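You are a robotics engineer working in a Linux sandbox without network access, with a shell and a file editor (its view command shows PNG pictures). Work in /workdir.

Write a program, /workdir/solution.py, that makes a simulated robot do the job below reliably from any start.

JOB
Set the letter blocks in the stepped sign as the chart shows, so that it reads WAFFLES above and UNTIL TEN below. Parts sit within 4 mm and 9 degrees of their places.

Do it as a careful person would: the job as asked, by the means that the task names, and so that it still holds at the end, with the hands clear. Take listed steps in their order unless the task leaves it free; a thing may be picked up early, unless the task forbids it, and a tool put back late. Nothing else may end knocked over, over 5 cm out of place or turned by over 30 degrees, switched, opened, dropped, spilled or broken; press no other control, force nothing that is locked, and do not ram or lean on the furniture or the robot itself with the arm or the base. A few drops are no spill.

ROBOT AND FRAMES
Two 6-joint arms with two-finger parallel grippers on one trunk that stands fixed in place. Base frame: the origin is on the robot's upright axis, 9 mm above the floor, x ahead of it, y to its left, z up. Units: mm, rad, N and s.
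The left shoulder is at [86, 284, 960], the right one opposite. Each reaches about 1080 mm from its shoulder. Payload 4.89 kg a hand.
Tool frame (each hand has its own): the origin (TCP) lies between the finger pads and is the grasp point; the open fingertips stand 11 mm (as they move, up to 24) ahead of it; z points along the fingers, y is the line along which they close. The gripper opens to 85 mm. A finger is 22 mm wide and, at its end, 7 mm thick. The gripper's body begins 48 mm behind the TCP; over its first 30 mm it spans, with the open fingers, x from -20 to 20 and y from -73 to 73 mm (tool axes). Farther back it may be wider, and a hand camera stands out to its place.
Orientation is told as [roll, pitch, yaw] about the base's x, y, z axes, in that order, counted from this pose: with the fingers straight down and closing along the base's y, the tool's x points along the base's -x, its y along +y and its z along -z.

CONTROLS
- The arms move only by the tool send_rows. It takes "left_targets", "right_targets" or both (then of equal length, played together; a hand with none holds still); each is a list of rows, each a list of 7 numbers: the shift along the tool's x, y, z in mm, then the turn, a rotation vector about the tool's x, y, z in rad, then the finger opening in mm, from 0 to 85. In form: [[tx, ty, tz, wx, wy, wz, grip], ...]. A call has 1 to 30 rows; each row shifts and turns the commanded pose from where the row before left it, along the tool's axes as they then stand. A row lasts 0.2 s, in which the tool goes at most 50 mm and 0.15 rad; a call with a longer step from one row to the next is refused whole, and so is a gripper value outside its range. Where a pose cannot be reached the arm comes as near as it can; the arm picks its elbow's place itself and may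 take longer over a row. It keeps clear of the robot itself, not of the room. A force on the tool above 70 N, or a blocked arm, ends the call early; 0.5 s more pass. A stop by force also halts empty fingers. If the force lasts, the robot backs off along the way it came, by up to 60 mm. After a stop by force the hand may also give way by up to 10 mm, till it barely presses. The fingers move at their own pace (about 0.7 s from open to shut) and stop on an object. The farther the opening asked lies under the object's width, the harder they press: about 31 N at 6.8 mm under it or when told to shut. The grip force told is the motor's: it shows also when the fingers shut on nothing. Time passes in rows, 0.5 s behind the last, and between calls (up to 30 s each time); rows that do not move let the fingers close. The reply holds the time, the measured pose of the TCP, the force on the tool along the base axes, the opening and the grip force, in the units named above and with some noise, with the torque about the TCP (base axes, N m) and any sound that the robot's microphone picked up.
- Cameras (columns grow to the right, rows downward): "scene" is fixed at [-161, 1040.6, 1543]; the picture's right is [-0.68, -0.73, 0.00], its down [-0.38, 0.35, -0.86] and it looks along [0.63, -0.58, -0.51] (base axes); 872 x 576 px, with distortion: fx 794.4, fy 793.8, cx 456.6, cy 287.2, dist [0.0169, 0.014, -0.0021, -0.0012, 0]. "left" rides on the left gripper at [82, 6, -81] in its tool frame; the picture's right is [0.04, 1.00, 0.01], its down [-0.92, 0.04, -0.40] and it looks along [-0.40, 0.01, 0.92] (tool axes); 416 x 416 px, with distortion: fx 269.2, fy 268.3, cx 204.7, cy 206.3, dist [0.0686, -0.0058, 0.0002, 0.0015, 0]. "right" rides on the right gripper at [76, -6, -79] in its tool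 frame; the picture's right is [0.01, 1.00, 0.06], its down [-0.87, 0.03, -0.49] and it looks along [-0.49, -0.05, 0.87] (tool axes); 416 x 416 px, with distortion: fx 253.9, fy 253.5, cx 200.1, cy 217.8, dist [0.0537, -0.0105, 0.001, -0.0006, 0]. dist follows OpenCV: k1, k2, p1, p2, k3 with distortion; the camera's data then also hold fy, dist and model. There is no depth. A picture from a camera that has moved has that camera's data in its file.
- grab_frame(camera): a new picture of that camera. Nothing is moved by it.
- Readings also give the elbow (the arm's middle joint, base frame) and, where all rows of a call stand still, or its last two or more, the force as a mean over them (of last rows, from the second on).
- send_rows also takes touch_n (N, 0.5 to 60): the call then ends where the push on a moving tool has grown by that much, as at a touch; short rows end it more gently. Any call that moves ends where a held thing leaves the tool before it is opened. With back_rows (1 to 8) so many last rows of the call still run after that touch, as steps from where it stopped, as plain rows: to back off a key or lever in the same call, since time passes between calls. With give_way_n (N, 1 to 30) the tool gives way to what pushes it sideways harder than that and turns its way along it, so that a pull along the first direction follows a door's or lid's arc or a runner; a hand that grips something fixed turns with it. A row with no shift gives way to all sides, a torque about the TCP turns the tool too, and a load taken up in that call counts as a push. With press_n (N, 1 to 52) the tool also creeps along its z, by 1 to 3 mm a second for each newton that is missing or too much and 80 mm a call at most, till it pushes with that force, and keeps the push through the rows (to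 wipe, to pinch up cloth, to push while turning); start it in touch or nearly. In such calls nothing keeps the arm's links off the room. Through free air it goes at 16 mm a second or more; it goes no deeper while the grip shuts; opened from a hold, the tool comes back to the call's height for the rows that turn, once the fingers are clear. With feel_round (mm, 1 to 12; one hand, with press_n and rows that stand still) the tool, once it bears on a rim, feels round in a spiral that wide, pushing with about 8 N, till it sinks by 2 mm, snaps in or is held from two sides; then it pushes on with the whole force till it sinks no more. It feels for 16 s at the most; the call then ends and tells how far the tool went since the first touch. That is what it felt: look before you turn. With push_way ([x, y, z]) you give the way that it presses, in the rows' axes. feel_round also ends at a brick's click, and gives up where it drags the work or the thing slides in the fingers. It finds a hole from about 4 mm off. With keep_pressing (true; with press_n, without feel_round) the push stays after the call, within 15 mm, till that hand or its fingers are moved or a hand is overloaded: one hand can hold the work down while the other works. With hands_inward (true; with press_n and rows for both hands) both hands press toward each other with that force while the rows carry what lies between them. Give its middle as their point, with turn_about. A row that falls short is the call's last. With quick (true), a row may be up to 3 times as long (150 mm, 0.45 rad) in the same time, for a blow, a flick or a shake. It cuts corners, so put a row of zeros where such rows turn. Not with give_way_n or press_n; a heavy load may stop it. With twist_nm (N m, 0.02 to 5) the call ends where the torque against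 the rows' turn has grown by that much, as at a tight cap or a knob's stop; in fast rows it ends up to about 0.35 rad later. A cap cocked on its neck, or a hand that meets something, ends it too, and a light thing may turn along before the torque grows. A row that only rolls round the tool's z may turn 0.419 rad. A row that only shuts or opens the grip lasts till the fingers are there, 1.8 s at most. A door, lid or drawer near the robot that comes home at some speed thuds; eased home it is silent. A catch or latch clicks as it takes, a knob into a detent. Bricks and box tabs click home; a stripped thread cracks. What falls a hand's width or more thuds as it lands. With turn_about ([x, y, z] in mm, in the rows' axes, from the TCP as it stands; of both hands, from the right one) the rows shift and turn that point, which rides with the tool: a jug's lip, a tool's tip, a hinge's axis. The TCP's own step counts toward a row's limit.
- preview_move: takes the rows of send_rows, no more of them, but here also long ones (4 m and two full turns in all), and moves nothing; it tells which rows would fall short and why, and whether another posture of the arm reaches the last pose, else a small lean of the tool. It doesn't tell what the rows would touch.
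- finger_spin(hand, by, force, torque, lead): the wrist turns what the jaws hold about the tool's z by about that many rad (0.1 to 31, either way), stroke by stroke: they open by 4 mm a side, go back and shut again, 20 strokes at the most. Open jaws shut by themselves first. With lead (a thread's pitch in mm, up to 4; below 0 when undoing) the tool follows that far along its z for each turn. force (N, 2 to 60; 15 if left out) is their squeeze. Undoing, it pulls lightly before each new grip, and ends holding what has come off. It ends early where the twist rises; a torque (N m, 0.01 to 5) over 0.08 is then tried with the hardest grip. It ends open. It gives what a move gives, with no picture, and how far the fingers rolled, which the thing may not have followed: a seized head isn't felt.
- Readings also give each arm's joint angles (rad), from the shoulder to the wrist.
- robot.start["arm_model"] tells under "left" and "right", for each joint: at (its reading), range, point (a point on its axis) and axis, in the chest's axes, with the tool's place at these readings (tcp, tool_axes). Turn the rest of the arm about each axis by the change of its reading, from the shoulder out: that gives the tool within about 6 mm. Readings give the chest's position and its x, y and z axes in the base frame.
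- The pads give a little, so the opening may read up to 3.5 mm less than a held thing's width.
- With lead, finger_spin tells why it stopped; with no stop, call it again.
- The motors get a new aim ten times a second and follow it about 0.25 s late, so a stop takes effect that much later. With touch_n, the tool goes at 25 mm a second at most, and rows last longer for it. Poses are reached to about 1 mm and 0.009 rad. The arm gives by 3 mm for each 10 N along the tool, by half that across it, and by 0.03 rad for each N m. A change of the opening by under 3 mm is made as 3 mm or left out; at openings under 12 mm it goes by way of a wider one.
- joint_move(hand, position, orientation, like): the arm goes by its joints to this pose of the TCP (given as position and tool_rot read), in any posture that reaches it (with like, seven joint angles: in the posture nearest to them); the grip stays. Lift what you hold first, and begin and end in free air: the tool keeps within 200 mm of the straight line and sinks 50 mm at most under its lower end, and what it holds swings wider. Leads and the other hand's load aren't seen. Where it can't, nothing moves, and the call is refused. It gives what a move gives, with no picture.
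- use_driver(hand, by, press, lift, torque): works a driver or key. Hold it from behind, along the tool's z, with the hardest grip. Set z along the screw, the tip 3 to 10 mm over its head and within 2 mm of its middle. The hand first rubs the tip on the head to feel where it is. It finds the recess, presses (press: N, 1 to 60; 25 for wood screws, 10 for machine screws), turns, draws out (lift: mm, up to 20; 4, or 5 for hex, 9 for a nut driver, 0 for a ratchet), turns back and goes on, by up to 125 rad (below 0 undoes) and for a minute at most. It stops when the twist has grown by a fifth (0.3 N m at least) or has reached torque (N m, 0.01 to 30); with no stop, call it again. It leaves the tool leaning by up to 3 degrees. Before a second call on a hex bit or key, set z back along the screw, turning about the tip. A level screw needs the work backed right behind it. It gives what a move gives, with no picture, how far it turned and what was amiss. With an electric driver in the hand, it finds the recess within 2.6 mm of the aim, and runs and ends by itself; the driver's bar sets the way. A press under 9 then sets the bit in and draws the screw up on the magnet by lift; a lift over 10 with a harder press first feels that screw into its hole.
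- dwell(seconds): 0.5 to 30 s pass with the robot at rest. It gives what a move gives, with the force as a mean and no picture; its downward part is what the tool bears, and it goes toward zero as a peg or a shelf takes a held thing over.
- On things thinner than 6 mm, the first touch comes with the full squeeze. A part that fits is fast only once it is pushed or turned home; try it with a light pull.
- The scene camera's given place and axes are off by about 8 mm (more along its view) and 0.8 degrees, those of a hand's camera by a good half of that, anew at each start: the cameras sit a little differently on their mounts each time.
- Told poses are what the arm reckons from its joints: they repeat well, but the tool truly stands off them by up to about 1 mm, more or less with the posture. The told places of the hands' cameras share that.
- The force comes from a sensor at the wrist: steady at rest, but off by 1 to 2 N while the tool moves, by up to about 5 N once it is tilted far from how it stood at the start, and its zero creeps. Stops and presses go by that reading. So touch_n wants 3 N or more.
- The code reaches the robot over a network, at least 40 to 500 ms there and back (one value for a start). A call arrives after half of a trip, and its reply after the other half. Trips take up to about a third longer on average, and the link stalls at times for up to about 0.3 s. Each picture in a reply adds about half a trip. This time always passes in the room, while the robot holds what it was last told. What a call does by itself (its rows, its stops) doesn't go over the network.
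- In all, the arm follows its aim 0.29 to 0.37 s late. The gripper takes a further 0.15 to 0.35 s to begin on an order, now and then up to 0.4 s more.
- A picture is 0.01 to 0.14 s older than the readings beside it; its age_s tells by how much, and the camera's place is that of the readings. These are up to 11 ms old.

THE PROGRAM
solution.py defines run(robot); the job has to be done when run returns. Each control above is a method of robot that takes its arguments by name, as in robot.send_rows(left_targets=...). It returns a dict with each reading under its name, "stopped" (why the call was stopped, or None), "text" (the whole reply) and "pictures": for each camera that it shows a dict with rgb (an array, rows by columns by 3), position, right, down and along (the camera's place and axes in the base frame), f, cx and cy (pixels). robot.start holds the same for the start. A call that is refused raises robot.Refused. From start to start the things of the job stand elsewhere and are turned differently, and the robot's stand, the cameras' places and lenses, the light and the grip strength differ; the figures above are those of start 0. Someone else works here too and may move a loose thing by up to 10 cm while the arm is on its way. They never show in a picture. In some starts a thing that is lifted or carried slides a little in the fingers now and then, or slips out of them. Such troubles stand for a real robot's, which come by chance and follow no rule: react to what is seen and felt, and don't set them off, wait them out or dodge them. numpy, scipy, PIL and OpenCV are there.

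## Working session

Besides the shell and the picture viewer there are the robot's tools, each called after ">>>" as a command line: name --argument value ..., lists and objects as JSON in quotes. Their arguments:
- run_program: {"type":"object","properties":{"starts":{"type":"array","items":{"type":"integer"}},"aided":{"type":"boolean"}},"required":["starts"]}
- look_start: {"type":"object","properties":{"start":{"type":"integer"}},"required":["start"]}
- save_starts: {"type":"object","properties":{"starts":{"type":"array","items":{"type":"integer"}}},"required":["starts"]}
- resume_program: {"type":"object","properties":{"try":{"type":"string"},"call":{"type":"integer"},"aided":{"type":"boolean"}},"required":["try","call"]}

Start 0 reads:
time: 0.0
left_position: [521.7, 372.1, 1084.2]
left_tool_rot: [0.0, 0.0, 0.0]
left_contact_force: [0.0, 0.0, 0.0]
left_moment: [0.0, 0.0, 0.0]
left_finger_gap: 85.3
left_finger_force: 0.0
left_joint angles: [-0.19, -0.103, 0.0, 1.819, 1.716, 1.571, -0.19]
left_elbow: [18.1, 405.0, 1383.2]
right_position: [554.4, -85.5, 1076.6]
right_tool_rot: [0.002, 0.0, 0.0]
right_contact_force: [0.0, 0.0, 0.0]
right_moment: [0.0, 0.0, 0.0]
right_finger_gap: 85.3
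right_finger_force: 0.0
right_joint angles: [0.368, 0.222, 0.0, 1.492, 1.716, 1.569, 0.368]
right_elbow: [144.9, -380.1, 1374.8]
chest position: [0.0, -0.1, 960.0]
chest axes: [[1.0, -0.0004, 0.0], [0.0004, 1.0, 0.0], [0.0, 0.0, 1.0]]
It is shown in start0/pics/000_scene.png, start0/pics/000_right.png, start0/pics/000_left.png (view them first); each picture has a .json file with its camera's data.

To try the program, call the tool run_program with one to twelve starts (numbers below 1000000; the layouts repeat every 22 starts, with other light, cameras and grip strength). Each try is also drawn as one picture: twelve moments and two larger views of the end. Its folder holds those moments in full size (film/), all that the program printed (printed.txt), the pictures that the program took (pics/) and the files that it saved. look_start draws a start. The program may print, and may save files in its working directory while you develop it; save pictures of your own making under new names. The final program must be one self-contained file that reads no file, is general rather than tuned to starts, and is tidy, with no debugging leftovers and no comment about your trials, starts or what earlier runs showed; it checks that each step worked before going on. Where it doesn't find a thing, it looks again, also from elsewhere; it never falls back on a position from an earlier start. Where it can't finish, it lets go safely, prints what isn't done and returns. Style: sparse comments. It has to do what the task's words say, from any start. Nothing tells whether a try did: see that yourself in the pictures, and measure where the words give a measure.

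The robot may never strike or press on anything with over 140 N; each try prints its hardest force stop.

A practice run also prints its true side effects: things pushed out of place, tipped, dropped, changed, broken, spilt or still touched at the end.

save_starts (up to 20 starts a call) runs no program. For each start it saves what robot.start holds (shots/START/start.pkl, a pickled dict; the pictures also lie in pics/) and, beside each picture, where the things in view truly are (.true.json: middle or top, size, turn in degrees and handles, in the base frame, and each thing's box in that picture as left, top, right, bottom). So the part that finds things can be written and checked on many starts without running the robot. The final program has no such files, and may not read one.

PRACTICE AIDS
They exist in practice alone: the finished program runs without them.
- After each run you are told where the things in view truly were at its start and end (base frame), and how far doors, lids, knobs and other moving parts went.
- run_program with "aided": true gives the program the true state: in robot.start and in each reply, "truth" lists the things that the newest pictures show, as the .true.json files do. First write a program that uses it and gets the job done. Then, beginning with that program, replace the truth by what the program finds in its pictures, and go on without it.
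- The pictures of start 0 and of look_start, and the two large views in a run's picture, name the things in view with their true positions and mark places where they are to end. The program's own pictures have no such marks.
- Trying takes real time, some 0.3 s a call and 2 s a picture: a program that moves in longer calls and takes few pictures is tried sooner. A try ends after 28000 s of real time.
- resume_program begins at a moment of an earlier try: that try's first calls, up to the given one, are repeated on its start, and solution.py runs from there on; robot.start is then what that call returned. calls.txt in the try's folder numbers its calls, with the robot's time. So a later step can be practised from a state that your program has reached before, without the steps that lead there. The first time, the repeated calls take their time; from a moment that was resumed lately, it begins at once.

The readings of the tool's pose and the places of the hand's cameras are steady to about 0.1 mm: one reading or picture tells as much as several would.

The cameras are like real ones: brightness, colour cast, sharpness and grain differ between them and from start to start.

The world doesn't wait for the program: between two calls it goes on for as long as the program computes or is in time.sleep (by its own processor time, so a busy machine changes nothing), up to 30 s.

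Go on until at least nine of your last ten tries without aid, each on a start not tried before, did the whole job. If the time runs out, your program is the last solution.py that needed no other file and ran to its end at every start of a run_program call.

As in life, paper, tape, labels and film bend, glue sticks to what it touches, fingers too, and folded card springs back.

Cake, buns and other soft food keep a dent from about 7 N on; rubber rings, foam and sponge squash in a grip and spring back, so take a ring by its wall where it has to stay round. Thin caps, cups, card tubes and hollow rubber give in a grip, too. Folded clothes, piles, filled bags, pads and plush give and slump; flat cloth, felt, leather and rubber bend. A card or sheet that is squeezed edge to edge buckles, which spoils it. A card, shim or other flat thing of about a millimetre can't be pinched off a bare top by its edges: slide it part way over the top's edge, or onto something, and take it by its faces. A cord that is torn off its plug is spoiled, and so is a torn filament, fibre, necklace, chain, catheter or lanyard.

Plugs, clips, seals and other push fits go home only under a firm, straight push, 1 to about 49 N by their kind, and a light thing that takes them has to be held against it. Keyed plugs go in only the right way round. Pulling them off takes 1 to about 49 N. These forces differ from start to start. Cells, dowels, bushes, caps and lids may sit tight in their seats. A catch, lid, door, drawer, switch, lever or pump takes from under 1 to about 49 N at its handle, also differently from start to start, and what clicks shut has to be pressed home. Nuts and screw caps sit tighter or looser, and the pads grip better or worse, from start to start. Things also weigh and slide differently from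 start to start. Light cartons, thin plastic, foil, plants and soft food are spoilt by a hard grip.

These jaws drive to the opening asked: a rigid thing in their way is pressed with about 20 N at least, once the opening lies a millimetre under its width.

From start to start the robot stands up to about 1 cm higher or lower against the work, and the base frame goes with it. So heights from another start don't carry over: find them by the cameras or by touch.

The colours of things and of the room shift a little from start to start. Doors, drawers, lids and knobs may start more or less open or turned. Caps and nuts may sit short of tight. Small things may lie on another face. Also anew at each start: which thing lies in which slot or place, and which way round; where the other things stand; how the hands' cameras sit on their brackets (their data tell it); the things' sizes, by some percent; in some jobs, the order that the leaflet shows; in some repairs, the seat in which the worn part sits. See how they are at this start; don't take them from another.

```bash
cd /workdir; ls -laR . | head -50; cat start0/pics/*.json; nproc; free -g; python3 -c "import cv2, scipy, numpy; print(cv2.__version__, scipy.__version__, numpy.__version__)"
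```

```text
.:
total 16
drwxr-xr-x  4 agent agent 4096 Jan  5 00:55 .
drwxr-xr-x 22 root  root  4096 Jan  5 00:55 ..
drwxr-xr-x  2 agent agent 4096 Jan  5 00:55 pics
drwxr-xr-x  3 agent agent 4096 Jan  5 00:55 start0

./pics:
total 8
drwxr-xr-x 2 agent agent 4096 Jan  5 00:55 .
drwxr-xr-x 4 agent agent 4096 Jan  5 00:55 ..

./start0:
total 12
drwxr-xr-x 3 agent agent 4096 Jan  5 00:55 .
drwxr-xr-x 4 agent agent 4096 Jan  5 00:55 ..
drwxr-xr-x 2 agent agent 4096 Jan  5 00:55 pics

./start0/pics:
total 1224
drwxr-xr-x 2 agent agent   4096 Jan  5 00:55 .
drwxr-xr-x 3 agent agent   4096 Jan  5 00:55 ..
-rw-r--r-- 1 agent agent    274 Jan  1  1970 000_left.json
-rw-r--r-- 1 agent agent 256208 Jan  1  1970 000_left.png
-rw-r--r-- 1 agent agent    276 Jan  1  1970 000_right.json
-rw-r--r-- 1 agent agent 217274 Jan  1  1970 000_right.png
-rw-r--r-- 1 agent agent    277 Jan  1  1970 000_scene.json
-rw-r--r-- 1 agent agent 750219 Jan  1  1970 000_scene.png
{"position": [439.6, 377.6, 1165.7], "right": [-0.0408, 0.9991, -0.0121], "down": [0.9151, 0.0422, 0.4011], "along": [0.4012, 0.0053, -0.916], "f": 269.2, "cx": 204.7, "cy": 206.3, "fy": 268.3, "dist": [0.0686, -0.0058, 0.0002, 0.0015, 0], "model": "radial", "age_s": 0.031}{"position": [478.7, -93.2, 1155.2], "right": [-0.0062, 0.9984, -0.0552], "down": [0.8724, 0.0323, 0.4877], "along": [0.4887, -0.0451, -0.8712], "f": 253.9, "cx": 200.1, "cy": 217.8, "fy": 253.5, "dist": [0.0537, -0.0105, 0.001, -0.0006, 0], "model": "radial", "age_s": 0.049}{"position": [-161.0, 1040.6, 1543.0], "right": [-0.6785, -0.7346, 0.0], "down": [-0.3765, 0.3477, -0.8587], "along": [0.6308, -0.5826, -0.5125], "f": 794.4, "cx": 456.6, "cy": 287.2, "fy": 793.8, "dist": [0.0169, 0.014, -0.0021, -0.0012, 0], "model": "radial", "age_s": 0.101}2
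               total        used        free      shared  buff/cache   available
Mem:               3           0           3           0           0           3
Swap:              0           0           0
4.12.0 1.16.1 2.3.5
```

View /workdir/start0/pics/000_scene.png

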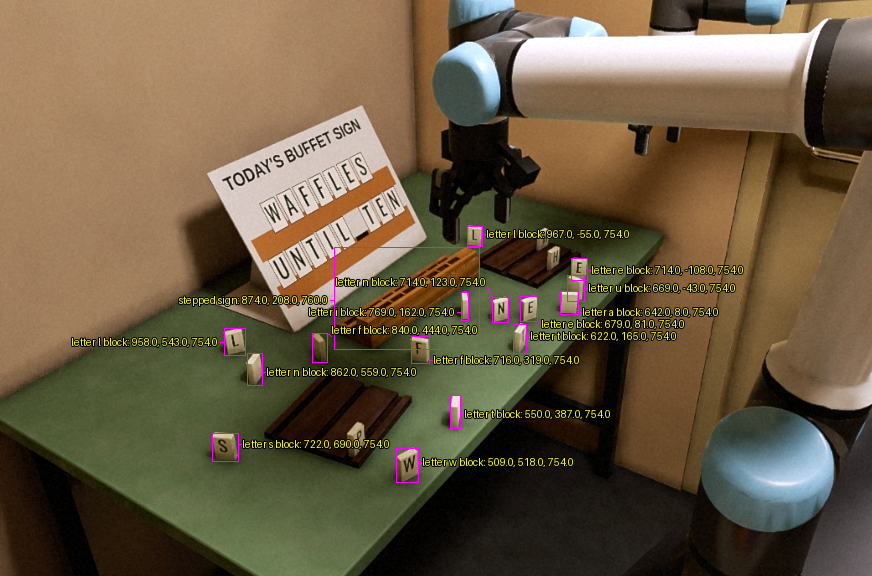

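View /workdir/start0/pics/000_right.png

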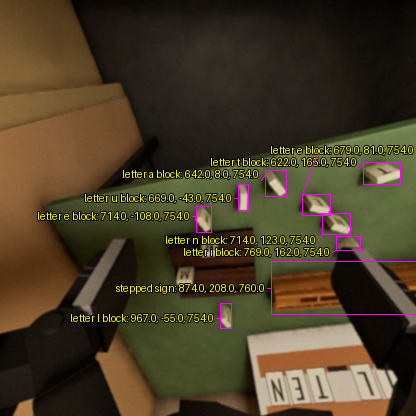

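View /workdir/start0/pics/000_left.png

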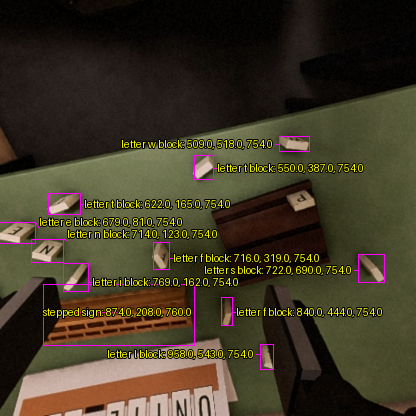

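>>> save_starts --starts '[0,1,2,3,4,5,6,7,8,9,10,11]'

```text
shots/0: start.pkl, pics/000_scene.true.json, pics/000_right.true.json, pics/000_left.true.json
shots/1: start.pkl, pics/000_scene.true.json, pics/000_right.true.json, pics/000_left.true.json
shots/2: start.pkl, pics/000_scene.true.json, pics/000_right.true.json, pics/000_left.true.json
shots/3: start.pkl, pics/000_scene.true.json, pics/000_right.true.json, pics/000_left.true.json
shots/4: start.pkl, pics/000_scene.true.json, pics/000_right.true.json, pics/000_left.true.json
shots/5: start.pkl, pics/000_scene.true.json, pics/000_right.true.json, pics/000_left.true.json
shots/6: start.pkl, pics/000_scene.true.json, pics/000_right.true.json, pics/000_left.true.json
shots/7: start.pkl, pics/000_scene.true.json, pics/000_right.true.json, pics/000_left.true.json
shots/8: start.pkl, pics/000_scene.true.json, pics/000_right.true.json, pics/000_left.true.json
shots/9: start.pkl, pics/000_scene.true.json, pics/000_right.true.json, pics/000_left.true.json
shots/10: start.pkl, pics/000_scene.true.json, pics/000_right.true.json, pics/000_left.true.json
shots/11: start.pkl, pics/000_scene.true.json, pics/000_right.true.json, pics/000_left.true.json
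```

>>> look_start --start 1

```text
time: 0.0
left_position: [655.0, 467.8, 1033.8]
left_tool_rot: [0.0, 0.002, 0.002]
left_contact_force: [0.0, 0.0, 0.0]
left_moment: [0.0, 0.0, 0.0]
left_finger_gap: 85.3
left_finger_force: 0.0
left_joint angles: [-0.307, 0.243, 0.0, 1.578, 1.819, 1.571, -0.305]
left_elbow: [158.9, 444.1, 1372.9]
right_position: [560.3, -19.1, 1088.3]
right_tool_rot: [0.0, 0.0, 0.0]
right_contact_force: [0.0, 0.0, 0.0]
right_moment: [0.0, 0.0, 0.0]
right_finger_gap: 85.3
right_finger_force: 0.0
right_joint angles: [0.466, 0.326, 0.0, 1.326, 1.653, 1.571, 0.464]
right_elbow: [178.8, -353.0, 1362.9]
chest position: [-0.0, 0.1, 960.1]
chest axes: [[1.0, 0.0, 0.0], [0.0, 1.0, 0.0], [0.0, 0.0, 1.0]]
pictures: runs/002_start1/pics/000_scene.png, runs/002_start1/pics/000_right.png, runs/002_start1/pics/000_left.png
```

```bash
cd /workdir; cat shots/0/pics/000_scene.true.json; echo; python3 -c "
import pickle
d=pickle.load(open('shots/0/start.pkl','rb'))
for k,v in d.items():
    if k=='pictures':
        for c,p in v.items(): print(c,{a:(b if a!='rgb' else b.shape) for a,b in p.items()})
    else: print(k,':',v)
"
```

```text
{"time_s": 0.0, "things": [{"name": "stepped sign", "centre": [874.0, 208.0, 760.0], "size": [334.0, 93.0, 57.0], "yaw": 101.0, "tilt": 0, "foot_top_z": [731.0, 789.0], "box": [334, 247, 479, 349]}, {"name": "letter n block", "centre": [862.0, 559.0, 754.0], "size": [30.0, 11.0, 44.0], "yaw": 125.0, "tilt": 0, "foot_top_z": [731.0, 776.0], "box": [247, 353, 262, 385]}, {"name": "letter f block", "centre": [840.0, 444.0, 754.0], "size": [30.0, 11.0, 44.0], "yaw": -9.0, "tilt": 0, "foot_top_z": [731.0, 776.0], "box": [312, 333, 327, 362]}, {"name": "letter s block", "centre": [722.0, 690.0, 754.0], "size": [30.0, 11.0, 44.0], "yaw": -140.0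, "tilt": 0, "foot_top_z": [731.0, 776.0], "box": [212, 433, 238, 461]}, {"name": "letter f block", "centre": [716.0, 319.0, 754.0], "size": [30.0, 11.0, 44.0], "yaw": -150.0, "tilt": 0, "foot_top_z": [731.0, 776.0], "box": [411, 336, 429, 363]}, {"name": "letter l block", "centre": [958.0, 543.0, 754.0], "size": [30.0, 11.0, 44.0], "yaw": -108.0, "tilt": 0, "foot_top_z": [731.0, 776.0], "box": [224, 328, 245, 355]}, {"name": "letter w block", "centre": [509.0, 518.0, 754.0], "size": [30.0, 11.0, 44.0], "yaw": -94.0, "tilt": 0, "foot_top_z": [731.0, 776.0], "box": [396, 448, 418, 482]}, {"name": "letter t block", "centre": [550.0, 387.0, 754.0], "size": [30.0, 11.0, 44.0], "yaw": 131.0, "tilt": 0, "foot_top_z": [731.0, 776.0], "box": [450, 395, 460, 428]}, {"name": "letter t block", "centre": [622.0, 165.0, 754.0], "size": [30.0, 11.0, 44.0], "yaw": -67.0, "tilt": 0, "foot_top_z": [731.0, 776.0], "box": [513, 324, 526, 353]}, {"name": "letter a block", "centre": [642.0, 8.0, 754.0], "size": [30.0, 11.0, 44.0], "yaw": 43.0, "tilt": 0, "foot_top_z": [731.0, 776.0], "box": [560, 291, 578, 314]}, {"name": "letter n block", "centre": [714.0, 123.0, 754.0], "size": [30.0, 11.0, 44.0], "yaw": -106.0, "tilt": 0, "foot_top_z": [731.0, 776.0], "box": [492, 297, 508, 322]}, {"name": "letter l block", "centre": [967.0, -55.0, 754.0], "size": [30.0, 11.0, 44.0], "yaw": -145.0, "tilt": 0, "foot_top_z": [731.0, 776.0], "box": [467, 226, 482, 246]}, {"name": "letter e block", "centre": [714.0, -108.0, 754.0], "size": [30.0, 11.0, 44.0], "yaw": -143.0, "tilt": 0, "foot_top_z": [731.0, 776.0], "box": [571, 258, 587, 280]}, {"name": "letter i block", "centre": [769.0, 162.0, 754.0], "size": [30.0, 11.0, 44.0], "yaw": 142.0, "tilt": 0, "foot_top_z": [731.0, 776.0], "box": [461, 292, 468, 320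]}, {"name": "letter u block", "centre": [669.0, -43.0, 754.0], "size": [30.0, 11.0, 44.0], "yaw": 3.0, "tilt": 0, "foot_top_z": [731.0, 776.0], "box": [567, 275, 584, 301]}, {"name": "letter e block", "centre": [679.0, 81.0, 754.0], "size": [30.0, 11.0, 44.0], "yaw": -102.0, "tilt": 0, "foot_top_z": [731.0, 776.0], "box": [520, 296, 537, 321]}]}
stopped : None
text : time: 0.0
left_position: [521.7, 372.1, 1084.2]
left_tool_rot: [0.0, 0.0, 0.0]
left_contact_force: [0.0, 0.0, 0.0]
left_moment: [0.0, 0.0, 0.0]
left_finger_gap: 85.3
left_finger_force: 0.0
left_joint angles: [-0.19, -0.103, 0.0, 1.819, 1.716, 1.571, -0.19]
left_elbow: [18.1, 405.0, 1383.2]
right_position: [554.4, -85.5, 1076.6]
right_tool_rot: [0.002, 0.0, 0.0]
right_contact_force: [0.0, 0.0, 0.0]
right_moment: [0.0, 0.0, 0.0]
right_finger_gap: 85.3
right_finger_force: 0.0
right_joint angles: [0.368, 0.222, 0.0, 1.492, 1.716, 1.569, 0.368]
right_elbow: [144.9, -380.1, 1374.8]
chest position: [0.0, -0.1, 960.0]
chest axes: [[1.0, -0.0004, 0.0], [0.0004, 1.0, 0.0], [0.0, 0.0, 1.0]]
time : 0.0
left_position : [521.7, 372.1, 1084.2]
left_tool_rot : [0.0, 0.0, 0.0]
left_contact_force : [0.0, 0.0, 0.0]
left_moment : [0.0, 0.0, 0.0]
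left_finger_gap : 85.3
left_finger_force : 0.0
left_joint angles : [-0.19, -0.103, 0.0, 1.819, 1.716, 1.571, -0.19]
left_elbow : [18.1, 405.0, 1383.2]
right_position : [554.4, -85.5, 1076.6]
right_tool_rot : [0.002, 0.0, 0.0]
right_contact_force : [0.0, 0.0, 0.0]
right_moment : [0.0, 0.0, 0.0]
right_finger_gap : 85.3
right_finger_force : 0.0
right_joint angles : [0.368, 0.222, 0.0, 1.492, 1.716, 1.569, 0.368]
right_elbow : [144.9, -380.1, 1374.8]
chest position : [0.0, -0.1, 960.0]
chest axes : [[1.0, -0.0004, 0.0], [0.0004, 1.0, 0.0], [0.0, 0.0, 1.0]]
scene {'position': array([-161. , 1040.6, 1543. ]), 'right': array([-0.6785, -0.7346,  0.    ]), 'down': array([-0.3765,  0.3477, -0.8587]), 'along': array([ 0.6308, -0.5826, -0.5125]), 'f': 794.4, 'cx': 456.6, 'cy': 287.2, 'fy': 793.8, 'dist': array([ 0.0169,  0.014 , -0.0021, -0.0012,  0.    ]), 'model': 'radial', 'age_s': 0.101, 'rgb': (576, 872, 3)}
right {'position': array([ 478.7,  -93.2, 1155.2]), 'right': array([-0.0062,  0.9984, -0.0552]), 'down': array([0.8724, 0.0323, 0.4877]), 'along': array([ 0.4887, -0.0451, -0.8712]), 'f': 253.9, 'cx': 200.1, 'cy': 217.8, 'fy': 253.5, 'dist': array([ 0.0537, -0.0105,  0.001 , -0.0006,  0.    ]), 'model': 'radial', 'age_s': 0.049, 'rgb': (416, 416, 3)}
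left {'position': array([ 439.6,  377.6, 1165.7]), 'right': array([-0.0408,  0.9991, -0.0121]), 'down': array([0.9151, 0.0422, 0.4011]), 'along': array([ 0.4012,  0.0053, -0.916 ]), 'f': 269.2, 'cx': 204.7, 'cy': 206.3, 'fy': 268.3, 'dist': array([ 0.0686, -0.0058,  0.0002,  0.0015,  0.    ]), 'model': 'radial', 'age_s': 0.031, 'rgb': (416, 416, 3)}
arm_model : {'left': {'at': [-0.19007, -0.10332, 0.0, 1.81898, 1.71618, 1.57097, -0.19059], 'range': [[-2.96706, 2.96706], [-1.65806, 1.95477], [0.0, 0.0], [0.03491, 2.86234], [-1.15192, 4.76475], [-2.96706, 2.96706], [-3.05433, 3.05433]], 'point': [[60.0, 420.0, 0.0], [86.1, 284.5, 0.0], [86.1, 284.5, 0.0], [18.3, 404.8, 422.7], [399.2, 478.1, 366.2], [423.2, 353.4, 366.2], [521.4, 372.3, 266.2]], 'axis': [[0.0, 0.0, -1.0], [-0.1889, 0.982, 0.0], [0.0, 0.0, 0.0], [-0.1889, 0.982, 0.0], [0.1889, -0.982, 0.0], [0.982, 0.1889, 0.0006], [-0.0005, -0.0002, 1.0]], 'slides': [False, False, False, False, False, False, False], 'tcp': [521.5, 372.3, 124.2], 'tool_axes': [[-1.0, 0.0005, -0.0005], [0.0005, 1.0, 0.0002], [0.0005, 0.0002, -1.0]]}, 'right': {'at': [0.36826, 0.22201, 0.0, 1.49261, 1.71566, 1.56975, 0.36844], 'range': [[-2.96706, 2.96706], [-1.65806, 1.95477], [0.0, 0.0], [0.03491, 2.86234], [-1.15192, 4.76475], [-2.96706, 2.96706], [-3.05433, 3.05433]], 'point': [[60.0, -420.0, 0.0], [10.3, -291.3, 0.0], [10.3, -291.3, 0.0], [144.8, -379.8, 414.6], [506.7, -240.1, 358.4], [461.0, -121.7, 358.4], [554.4, -85.5, 258.5]], 'axis': [[0.0, 0.0, 1.0], [-0.3599, 0.933, 0.0], [0.0, 0.0, 0.0], [-0.3599, 0.933, 0.0], [0.3599, -0.933, 0.0], [-0.933, -0.3599, -0.0011], [0.0006, 0.0014, -1.0]], 'slides': [False, False, False, False, False, False, False], 'tcp': [554.5, -85.3, 116.5], 'tool_axes': [[-1.0, 0.0003, -0.0006], [0.0003, 1.0, 0.0014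], [0.0006, 0.0014, -1.0]]}}
```

View /workdir/runs/002_start1/pics/000_scene.png

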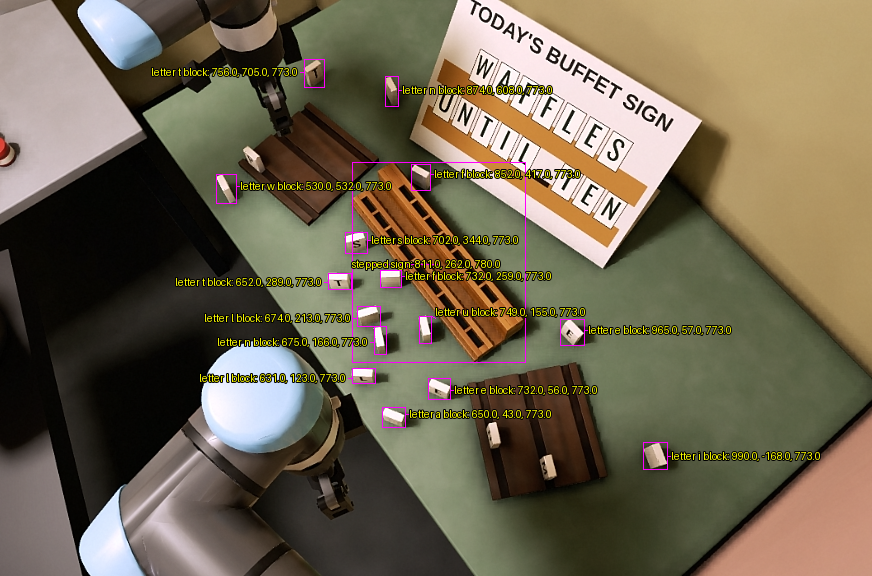

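View /workdir/shots/0/pics/000_scene.png

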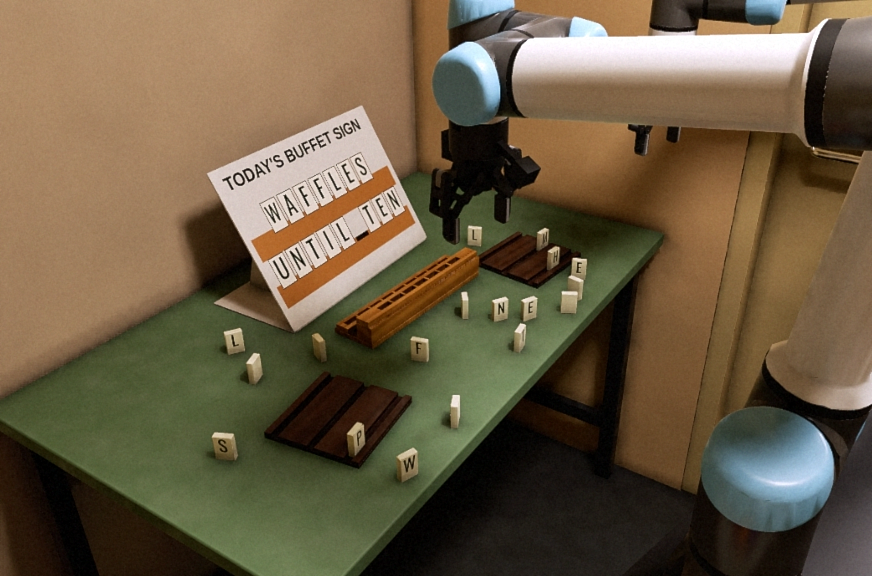

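>>> save_starts --starts '[12,13,14,15,16,17,18,19,20,21]'

```text
shots/12: start.pkl, pics/000_scene.true.json, pics/000_right.true.json, pics/000_left.true.json
shots/13: start.pkl, pics/000_scene.true.json, pics/000_right.true.json, pics/000_left.true.json
shots/14: start.pkl, pics/000_scene.true.json, pics/000_right.true.json, pics/000_left.true.json
shots/15: start.pkl, pics/000_scene.true.json, pics/000_right.true.json, pics/000_left.true.json
shots/16: start.pkl, pics/000_scene.true.json, pics/000_right.true.json, pics/000_left.true.json
shots/17: start.pkl, pics/000_scene.true.json, pics/000_right.true.json, pics/000_left.true.json
shots/18: start.pkl, pics/000_scene.true.json, pics/000_right.true.json, pics/000_left.true.json
shots/19: start.pkl, pics/000_scene.true.json, pics/000_right.true.json, pics/000_left.true.json
shots/20: start.pkl, pics/000_scene.true.json, pics/000_right.true.json, pics/000_left.true.json
shots/21: start.pkl, pics/000_scene.true.json, pics/000_right.true.json, pics/000_left.true.json
```

```bash
cd /workdir; mkdir -p tmp; cat > mont.py <<'E'
import cv2,sys,numpy as np
def mont(ims,cols,scale=1):
    h=max(i.shape[0] for i in ims); w=max(i.shape[1] for i in ims)
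    rows=(len(ims)+cols-1)//cols
    M=np.zeros((rows*h,cols*w,3),np.uint8)
    for k,i in enumerate(ims):
        if i.ndim==2: i=cv2.cvtColor(i,cv2.COLOR_GRAY2BGR)
        M[k//cols*h:k//cols*h+i.shape[0],k%cols*w:k%cols*w+i.shape[1]]=i
    if scale!=1: M=cv2.resize(M,None,fx=scale,fy=scale,interpolation=cv2.INTER_AREA if scale<1 else cv2.INTER_CUBIC)
    return M
if __name__=='__main__':
    out,cols,scale=sys.argv[1],int(sys.argv[2]),float(sys.argv[3])
    cv2.imwrite(out,mont([cv2.imread(f) for f in sys.argv[4:]],cols,scale))
E
python3 mont.py tmp/a.jpg 2 1 shots/{2,3,4,5,6,7}/pics/000_scene.png
python3 - <<'E'
import json,pickle,glob
for s in range(22):
    try: d=pickle.load(open(f'shots/{s}/start.pkl','rb'))
    except: continue
    th={}
    for c in ['scene','left','right']:
        for t in json.load(open(f'shots/{s}/pics/000_{c}.true.json'))['things']:
            th[(t['name'],tuple(t.get('centre',t.get('top'))))]=t
    sg=[t for t in th.values() if 'sign' in t['name']]
    bl=[t for t in th.values() if 'block' in t['name']]
    print(s,[(t['centre'],t['size'],t['yaw'],t['foot_top_z']) for t in sg],len(bl),{tuple(b['size']) for b in bl},{b['tilt'] for b in bl},{tuple(b['foot_top_z']) for b in bl}, d['pictures']['scene']['position'], [t['name'] for t in th.values() if t not in sg and t not in bl])
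    import numpy as np
    c=np.array([b['centre'] for b in bl]); print('    ',c.min(0),c.max(0), 'minsep',np.sort(np.linalg.norm(c[:,None]-c[None],axis=2),axis=1)[:,1].min().round())
E
```

```text
0 [([874.0, 208.0, 760.0], [334.0, 93.0, 57.0], 101.0, [731.0, 789.0])] 15 {(30.0, 11.0, 44.0)} {0} {(731.0, 776.0)} [-161.  1040.6 1543. ] []
     [ 509. -108.  754.] [967. 690. 754.] minsep 55.0
1 [([811.0, 262.0, 780.0], [356.0, 99.0, 61.0], -77.0, [749.0, 811.0])] 15 {(32.0, 12.0, 48.0)} {0} {(749.0, 797.0)} [ 634.  -152.3 1835.5] []
     [ 530. -168.  773.] [990. 705. 773.] minsep 47.0
2 [([889.0, 14.0, 763.0], [349.0, 97.0, 60.0], 87.0, [732.0, 793.0])] 15 {(31.0, 12.0, 46.0)} {0} {(732.0, 779.0)} [ 579.5  636.7 1677.1] []
     [ 644. -435.  756.] [1045.  457.  756.] minsep 55.0
3 [([861.0, 282.0, 761.0], [337.0, 94.0, 58.0], -69.0, [732.0, 790.0])] 15 {(30.0, 11.0, 45.0)} {0} {(732.0, 777.0)} [ 473.7  186.2 1866.6] []
     [ 625. -167.  754.] [1072.  669.  754.] minsep 63.0
4 [([700.0, 494.0, 767.0], [358.0, 99.0, 62.0], -54.0, [737.0, 798.0])] 15 {(32.0, 12.0, 48.0)} {0} {(737.0, 784.0)} [ 504.2 -267.7 1622.2] []
     [354.  19. 760.] [1054.  881.  760.] minsep 56.0
5 [([840.0, -100.0, 767.0], [336.0, 93.0, 58.0], -106.0, [738.0, 796.0])] 15 {(30.0, 11.0, 45.0)} {0} {(738.0, 783.0)} [ 342.8 1069.3 2132. ] []
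     [ 601. -541.  761.] [1081.  348.  761.] minsep 62.0
6 [([864.0, 82.0, 772.0], [354.0, 98.0, 61.0], -104.0, [741.0, 802.0])] 15 {(31.0, 12.0, 47.0)} {0} {(741.0, 788.0)} [ 567.6   28.7 1892.4] []
     [ 644. -391.  765.] [1047.  466.  765.] minsep 72.0
7 [([802.0, 261.0, 771.0], [347.0, 97.0, 60.0], -176.0, [741.0, 801.0])] 15 {(31.0, 12.0, 46.0)} {0} {(741.0, 787.0)} [ 166.4 1179.5 1613.5] []
     [ 637. -150.  764.] [1057.  598.  764.] minsep 44.0
8 [([693.0, 419.0, 763.0], [335.0, 93.0, 58.0], -34.0, [734.0, 792.0])] 15 {(30.0, 11.0, 45.0)} {0} {(734.0, 779.0)} [ -16.5  853.3 1454.4] []
     [352. -26. 756.] [973. 825. 756.] minsep 37.0
9 [([688.0, 429.0, 777.0], [339.0, 94.0, 58.0], -55.0, [748.0, 806.0])] 15 {(30.0, 11.0, 45.0)} {0} {(748.0, 793.0)} [ 211.9  831.1 1677.4] []
     [367. -22. 771.] [953. 802. 771.] minsep 67.0
10 [([799.0, 102.0, 770.0], [338.0, 94.0, 58.0], 24.0, [741.0, 799.0])] 15 {(30.0, 11.0, 45.0)} {0} {(741.0, 786.0)} [ 573.8  -94.2 1876. ] []
     [ 624. -454.  763.] [973. 442. 763.] minsep 45.0
11 [([844.0, 198.0, 771.0], [350.0, 97.0, 60.0], -74.0, [741.0, 801.0])] 15 {(31.0, 12.0, 47.0)} {0} {(741.0, 788.0), (747.0, 793.0)} [ 652.9 -190.2 1814.1] []
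     [ 610. -292.  764.] [1025.  432.  770.] minsep 55.0
12 [([848.0, 47.0, 769.0], [350.0, 97.0, 60.0], -87.0, [739.0, 799.0])] 15 {(31.0, 12.0, 47.0)} {0} {(739.0, 785.0)} [ 391.6  975.9 1811.4] []
     [ 618. -436.  762.] [1043.  470.  762.] minsep 49.0
13 [([885.0, 32.0, 762.0], [355.0, 99.0, 61.0], 4.0, [732.0, 793.0])] 15 {(32.0, 12.0, 47.0)} {0} {(732.0, 779.0)} [ 763.1  920.2 1558. ] []
     [ 748. -340.  755.] [1048.  589.  755.] minsep 52.0
14 [([911.0, 76.0, 768.0], [356.0, 99.0, 61.0], -97.0, [737.0, 799.0])] 15 {(32.0, 12.0, 48.0)} {0, 90} {(737.0, 749.0), (737.0, 785.0)} [ 149.4 1065.6 1649.8] []
     [ 639. -257.  743.] [1033.  531.  761.] minsep 49.0
15 [([725.0, 273.0, 770.0], [336.0, 93.0, 58.0], -51.0, [741.0, 798.0])] 15 {(30.0, 11.0, 45.0)} {0} {(741.0, 785.0)} [ 306.2  957.6 1400.2] []
     [ 527. -213.  763.] [1040.  697.  763.] minsep 46.0
16 [([895.0, 195.0, 770.0], [336.0, 93.0, 58.0], -83.0, [741.0, 799.0])] 15 {(30.0, 11.0, 45.0)} {0} {(741.0, 786.0)} [ 491.   -14.7 1856.5] []
     [ 647. -282.  764.] [1003.  624.  764.] minsep 46.0
17 [([846.0, -1.0, 761.0], [334.0, 93.0, 58.0], -108.0, [733.0, 790.0])] 15 {(30.0, 11.0, 45.0)} {0} {(732.0, 777.0)} [ 351.6  -79.4 1874.6] []
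     [ 634. -475.  755.] [933. 473. 755.] minsep 62.0
18 [([757.0, 318.0, 772.0], [353.0, 98.0, 61.0], 16.0, [742.0, 803.0])] 15 {(31.0, 12.0, 47.0)} {0} {(742.0, 789.0)} [ 440.1 1055.8 1391.5] []
     [ 537. -176.  766.] [997. 691. 766.] minsep 52.0
19 [([667.0, 95.0, 773.0], [340.0, 94.0, 59.0], 93.0, [744.0, 802.0])] 15 {(30.0, 11.0, 45.0)} {0} {(744.0, 789.0)} [ 453.6  645.3 1711.5] []
     [ 604. -304.  767.] [1001.  566.  767.] minsep 45.0
20 [([923.0, 188.0, 762.0], [332.0, 92.0, 57.0], 118.0, [734.0, 791.0])] 15 {(30.0, 11.0, 44.0)} {0} {(734.0, 778.0)} [ 371.9  229.6 1822.1] []
     [ 573. -254.  756.] [975. 649. 756.] minsep 56.0
21 [([898.0, 211.0, 773.0], [337.0, 94.0, 58.0], -71.0, [744.0, 802.0])] 15 {(30.0, 11.0, 45.0)} {0} {(744.0, 789.0)} [ 569.3    2.3 1869. ] []
     [ 571. -271.  767.] [1010.  632.  767.] minsep 59.0
```

View /workdir/tmp/a.jpg

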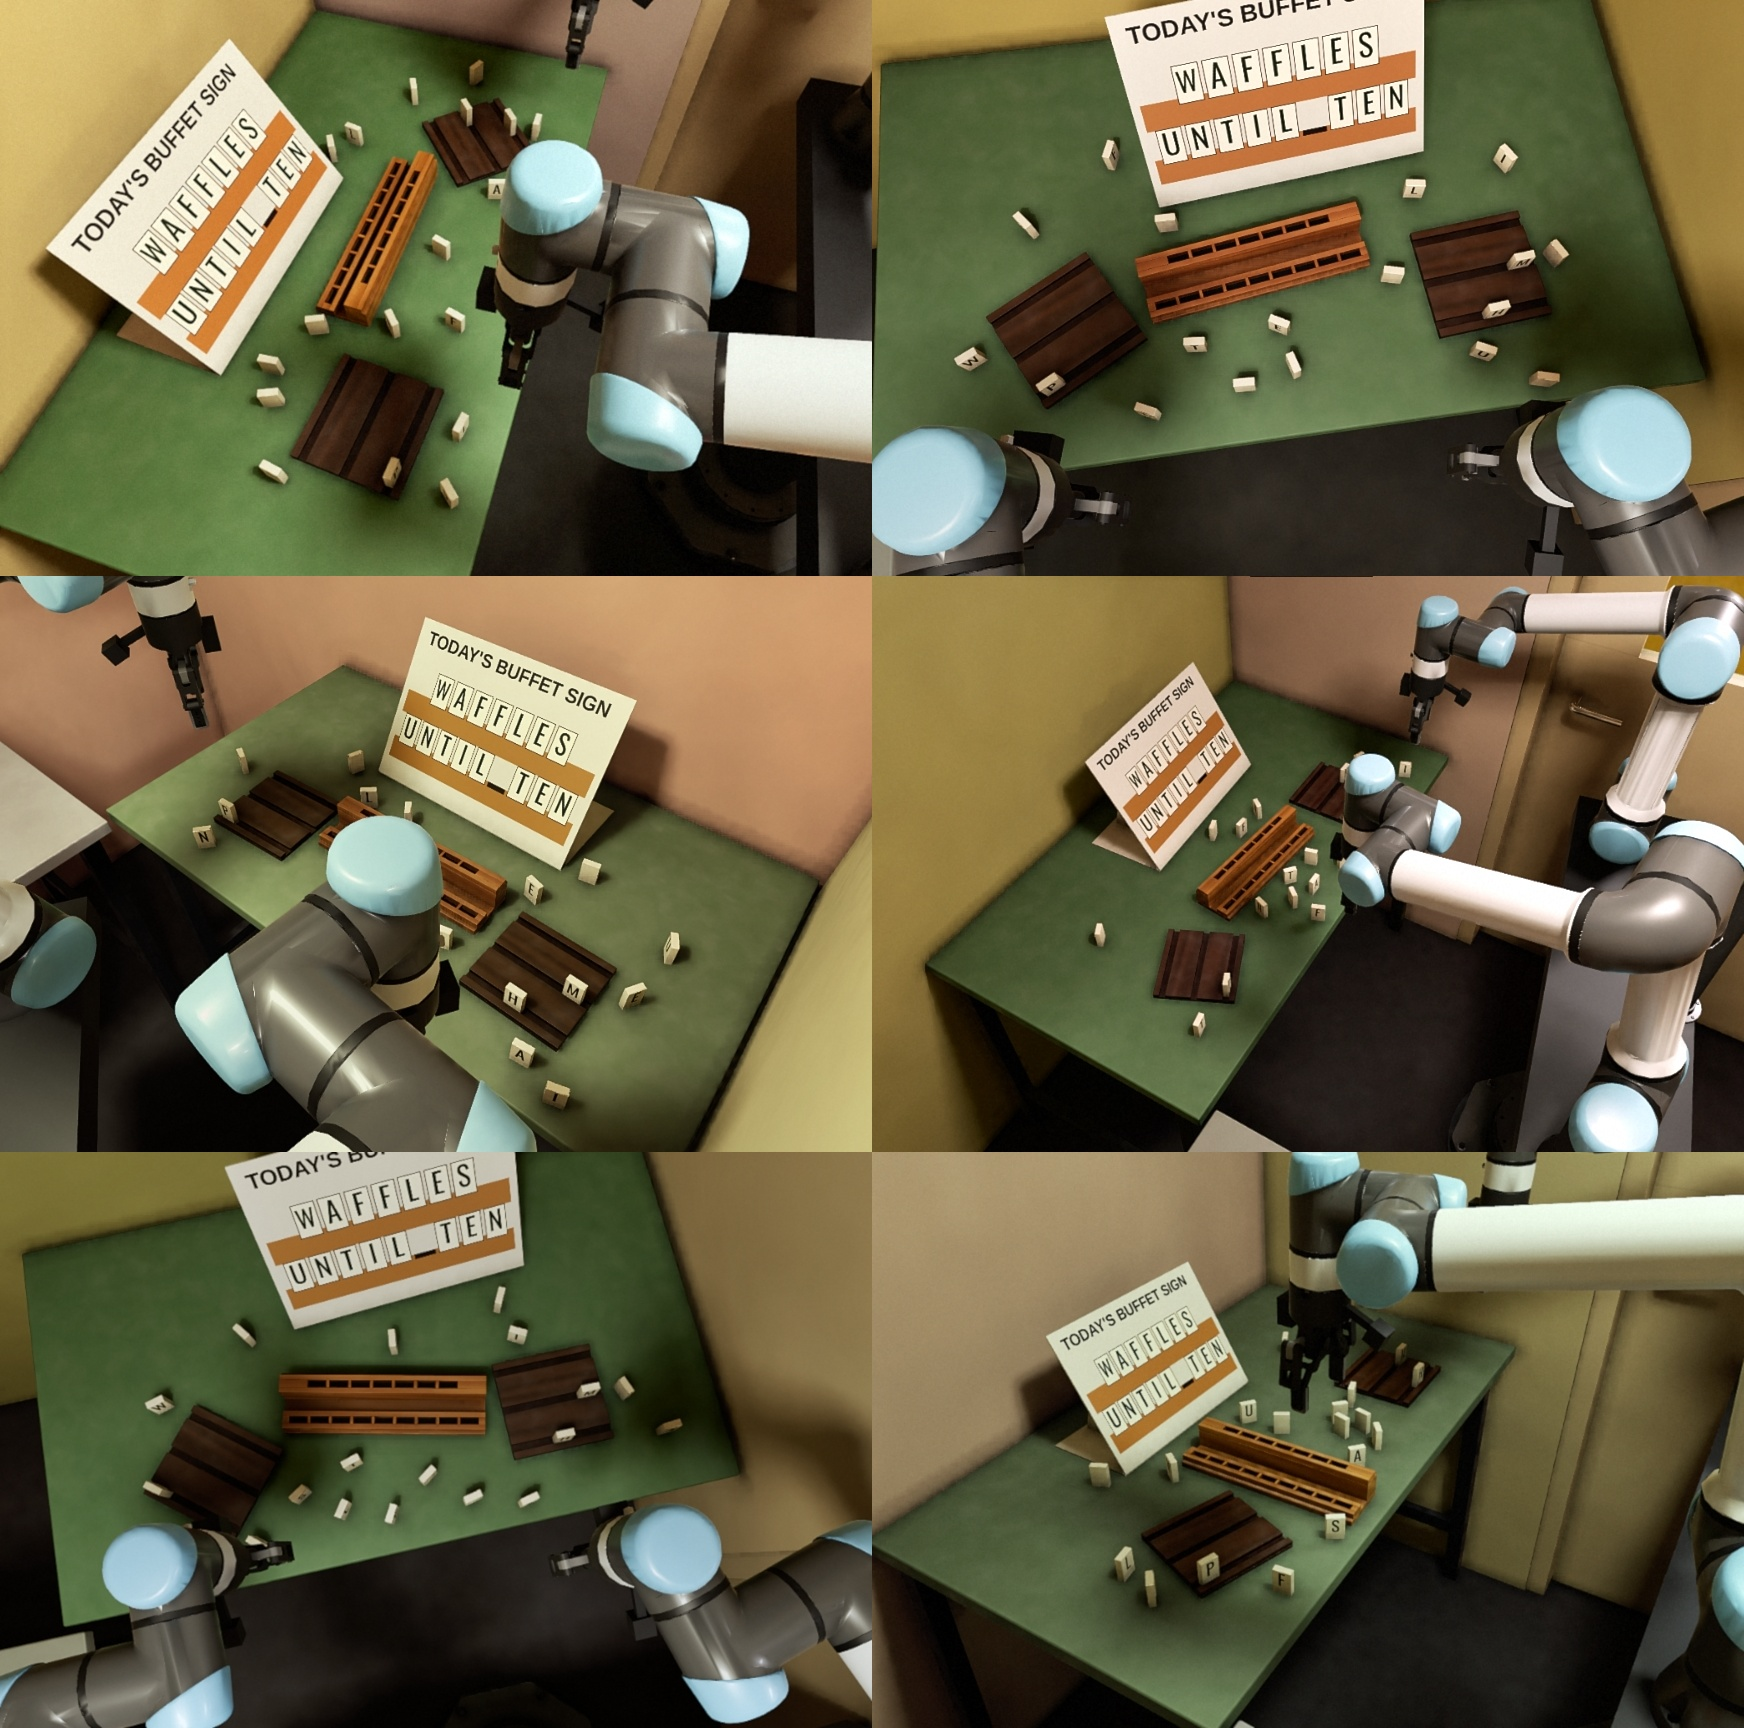

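```bash
cd /workdir; python3 mont.py tmp/a.jpg 2 1 shots/{8,10,11,13,14,15}/pics/000_scene.png; python3 mont.py tmp/b.jpg 3 0.7 shots/{9,12,16,17,18,19,20,21}/pics/000_scene.png
python3 - <<'E'
import json
for s in (11,14):
  for t in json.load(open(f'/workdir/shots/{s}/pics/000_scene.true.json'))['things']: print(s,t['name'],t['centre'],t['size'],t['yaw'],t['tilt'],t['foot_top_z'],t['box'])
E
```

```text
11 stepped sign [844.0, 198.0, 771.0] [350.0, 97.0, 60.0] -74.0 0 [741.0, 801.0] [420, 105, 568, 307]
11 letter n block [913.0, 432.0, 764.0] [31.0, 12.0, 47.0] -166.0 0 [741.0, 788.0] [488, 70, 508, 94]
11 letter f block [918.0, 361.0, 764.0] [31.0, 12.0, 47.0] 100.0 0 [741.0, 788.0] [502, 101, 518, 129]
11 letter s block [748.0, 142.0, 764.0] [31.0, 12.0, 47.0] -15.0 0 [741.0, 788.0] [434, 238, 454, 253]
11 letter f block [937.0, 281.0, 764.0] [31.0, 12.0, 47.0] 139.0 0 [741.0, 788.0] [520, 141, 542, 164]
11 letter l block [694.0, 254.0, 764.0] [31.0, 12.0, 47.0] -144.0 0 [741.0, 788.0] [391, 179, 409, 205]
11 letter w block [610.0, 271.0, 764.0] [31.0, 12.0, 47.0] -59.0 0 [741.0, 788.0] [342, 179, 360, 206]
11 letter t block [740.0, 202.0, 764.0] [31.0, 12.0, 47.0] -102.0 0 [741.0, 788.0] [428, 201, 435, 227]
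11 letter t block [704.0, 311.0, 764.0] [31.0, 12.0, 47.0] 1.0 0 [741.0, 788.0] [390, 152, 409, 173]
11 letter a block [758.0, -292.0, 764.0] [31.0, 12.0, 47.0] 84.0 0 [741.0, 788.0] [502, 492, 516, 516]
11 letter n block [1025.0, -201.0, 764.0] [31.0, 12.0, 47.0] -175.0 0 [741.0, 788.0] [642, 403, 672, 417]
11 letter l block [974.0, 106.0, 764.0] [31.0, 12.0, 47.0] -63.0 0 [741.0, 788.0] [566, 227, 588, 252]
11 letter e block [637.0, 203.0, 764.0] [31.0, 12.0, 47.0] -104.0 0 [741.0, 788.0] [369, 212, 378, 238]
11 letter i block [710.0, 61.0, 764.0] [31.0, 12.0, 47.0] 108.0 0 [741.0, 788.0] [424, 282, 439, 307]
11 letter u block [780.0, -90.0, 770.0] [31.0, 12.0, 47.0] -63.0 0 [747.0, 793.0] [483, 362, 503, 385]
11 letter e block [765.0, 60.0, 764.0] [31.0, 12.0, 47.0] 103.0 0 [741.0, 788.0] [456, 276, 471, 302]
14 stepped sign [911.0, 76.0, 768.0] [356.0, 99.0, 61.0] -97.0 0 [737.0, 799.0] [337, 228, 506, 328]
14 letter n block [904.0, 301.0, 761.0] [32.0, 12.0, 48.0] 64.0 0 [737.0, 785.0] [339, 312, 360, 341]
14 letter f block [932.0, 512.0, 761.0] [32.0, 12.0, 48.0] 12.0 0 [737.0, 785.0] [232, 371, 256, 403]
14 letter s block [642.0, 531.0, 761.0] [32.0, 12.0, 48.0] 1.0 0 [737.0, 785.0] [367, 467, 390, 504]
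14 letter f block [916.0, 349.0, 761.0] [32.0, 12.0, 48.0] 1.0 0 [737.0, 785.0] [315, 323, 335, 353]
14 letter l block [741.0, 246.0, 761.0] [32.0, 12.0, 48.0] 45.0 0 [737.0, 785.0] [435, 335, 455, 362]
14 letter w block [682.0, 152.0, 761.0] [32.0, 12.0, 48.0] 23.0 0 [737.0, 785.0] [496, 321, 517, 348]
14 letter t block [756.0, 520.0, 743.0] [32.0, 12.0, 48.0] 53.0 90 [737.0, 749.0] [311, 435, 338, 467]
14 letter t block [759.0, 189.0, 761.0] [32.0, 12.0, 48.0] 65.0 0 [737.0, 785.0] [447, 313, 467, 340]
14 letter a block [647.0, -257.0, 761.0] [32.0, 12.0, 48.0] 120.0 0 [737.0, 785.0] [626, 225, 636, 253]
14 letter n block [639.0, -174.0, 761.0] [32.0, 12.0, 48.0] -115.0 0 [737.0, 785.0] [606, 245, 626, 271]
14 letter l block [770.0, 126.0, 761.0] [32.0, 12.0, 48.0] 118.0 0 [737.0, 785.0] [468, 292, 477, 323]
14 letter e block [799.0, -13.0, 761.0] [32.0, 12.0, 48.0] 136.0 0 [737.0, 785.0] [496, 251, 507, 281]
14 letter i block [644.0, 60.0, 761.0] [32.0, 12.0, 48.0] -117.0 0 [737.0, 785.0] [542, 302, 563, 331]Traceback (most recent call last):
  File "<stdin>", line 3, in <module>
KeyError: 'box'
```

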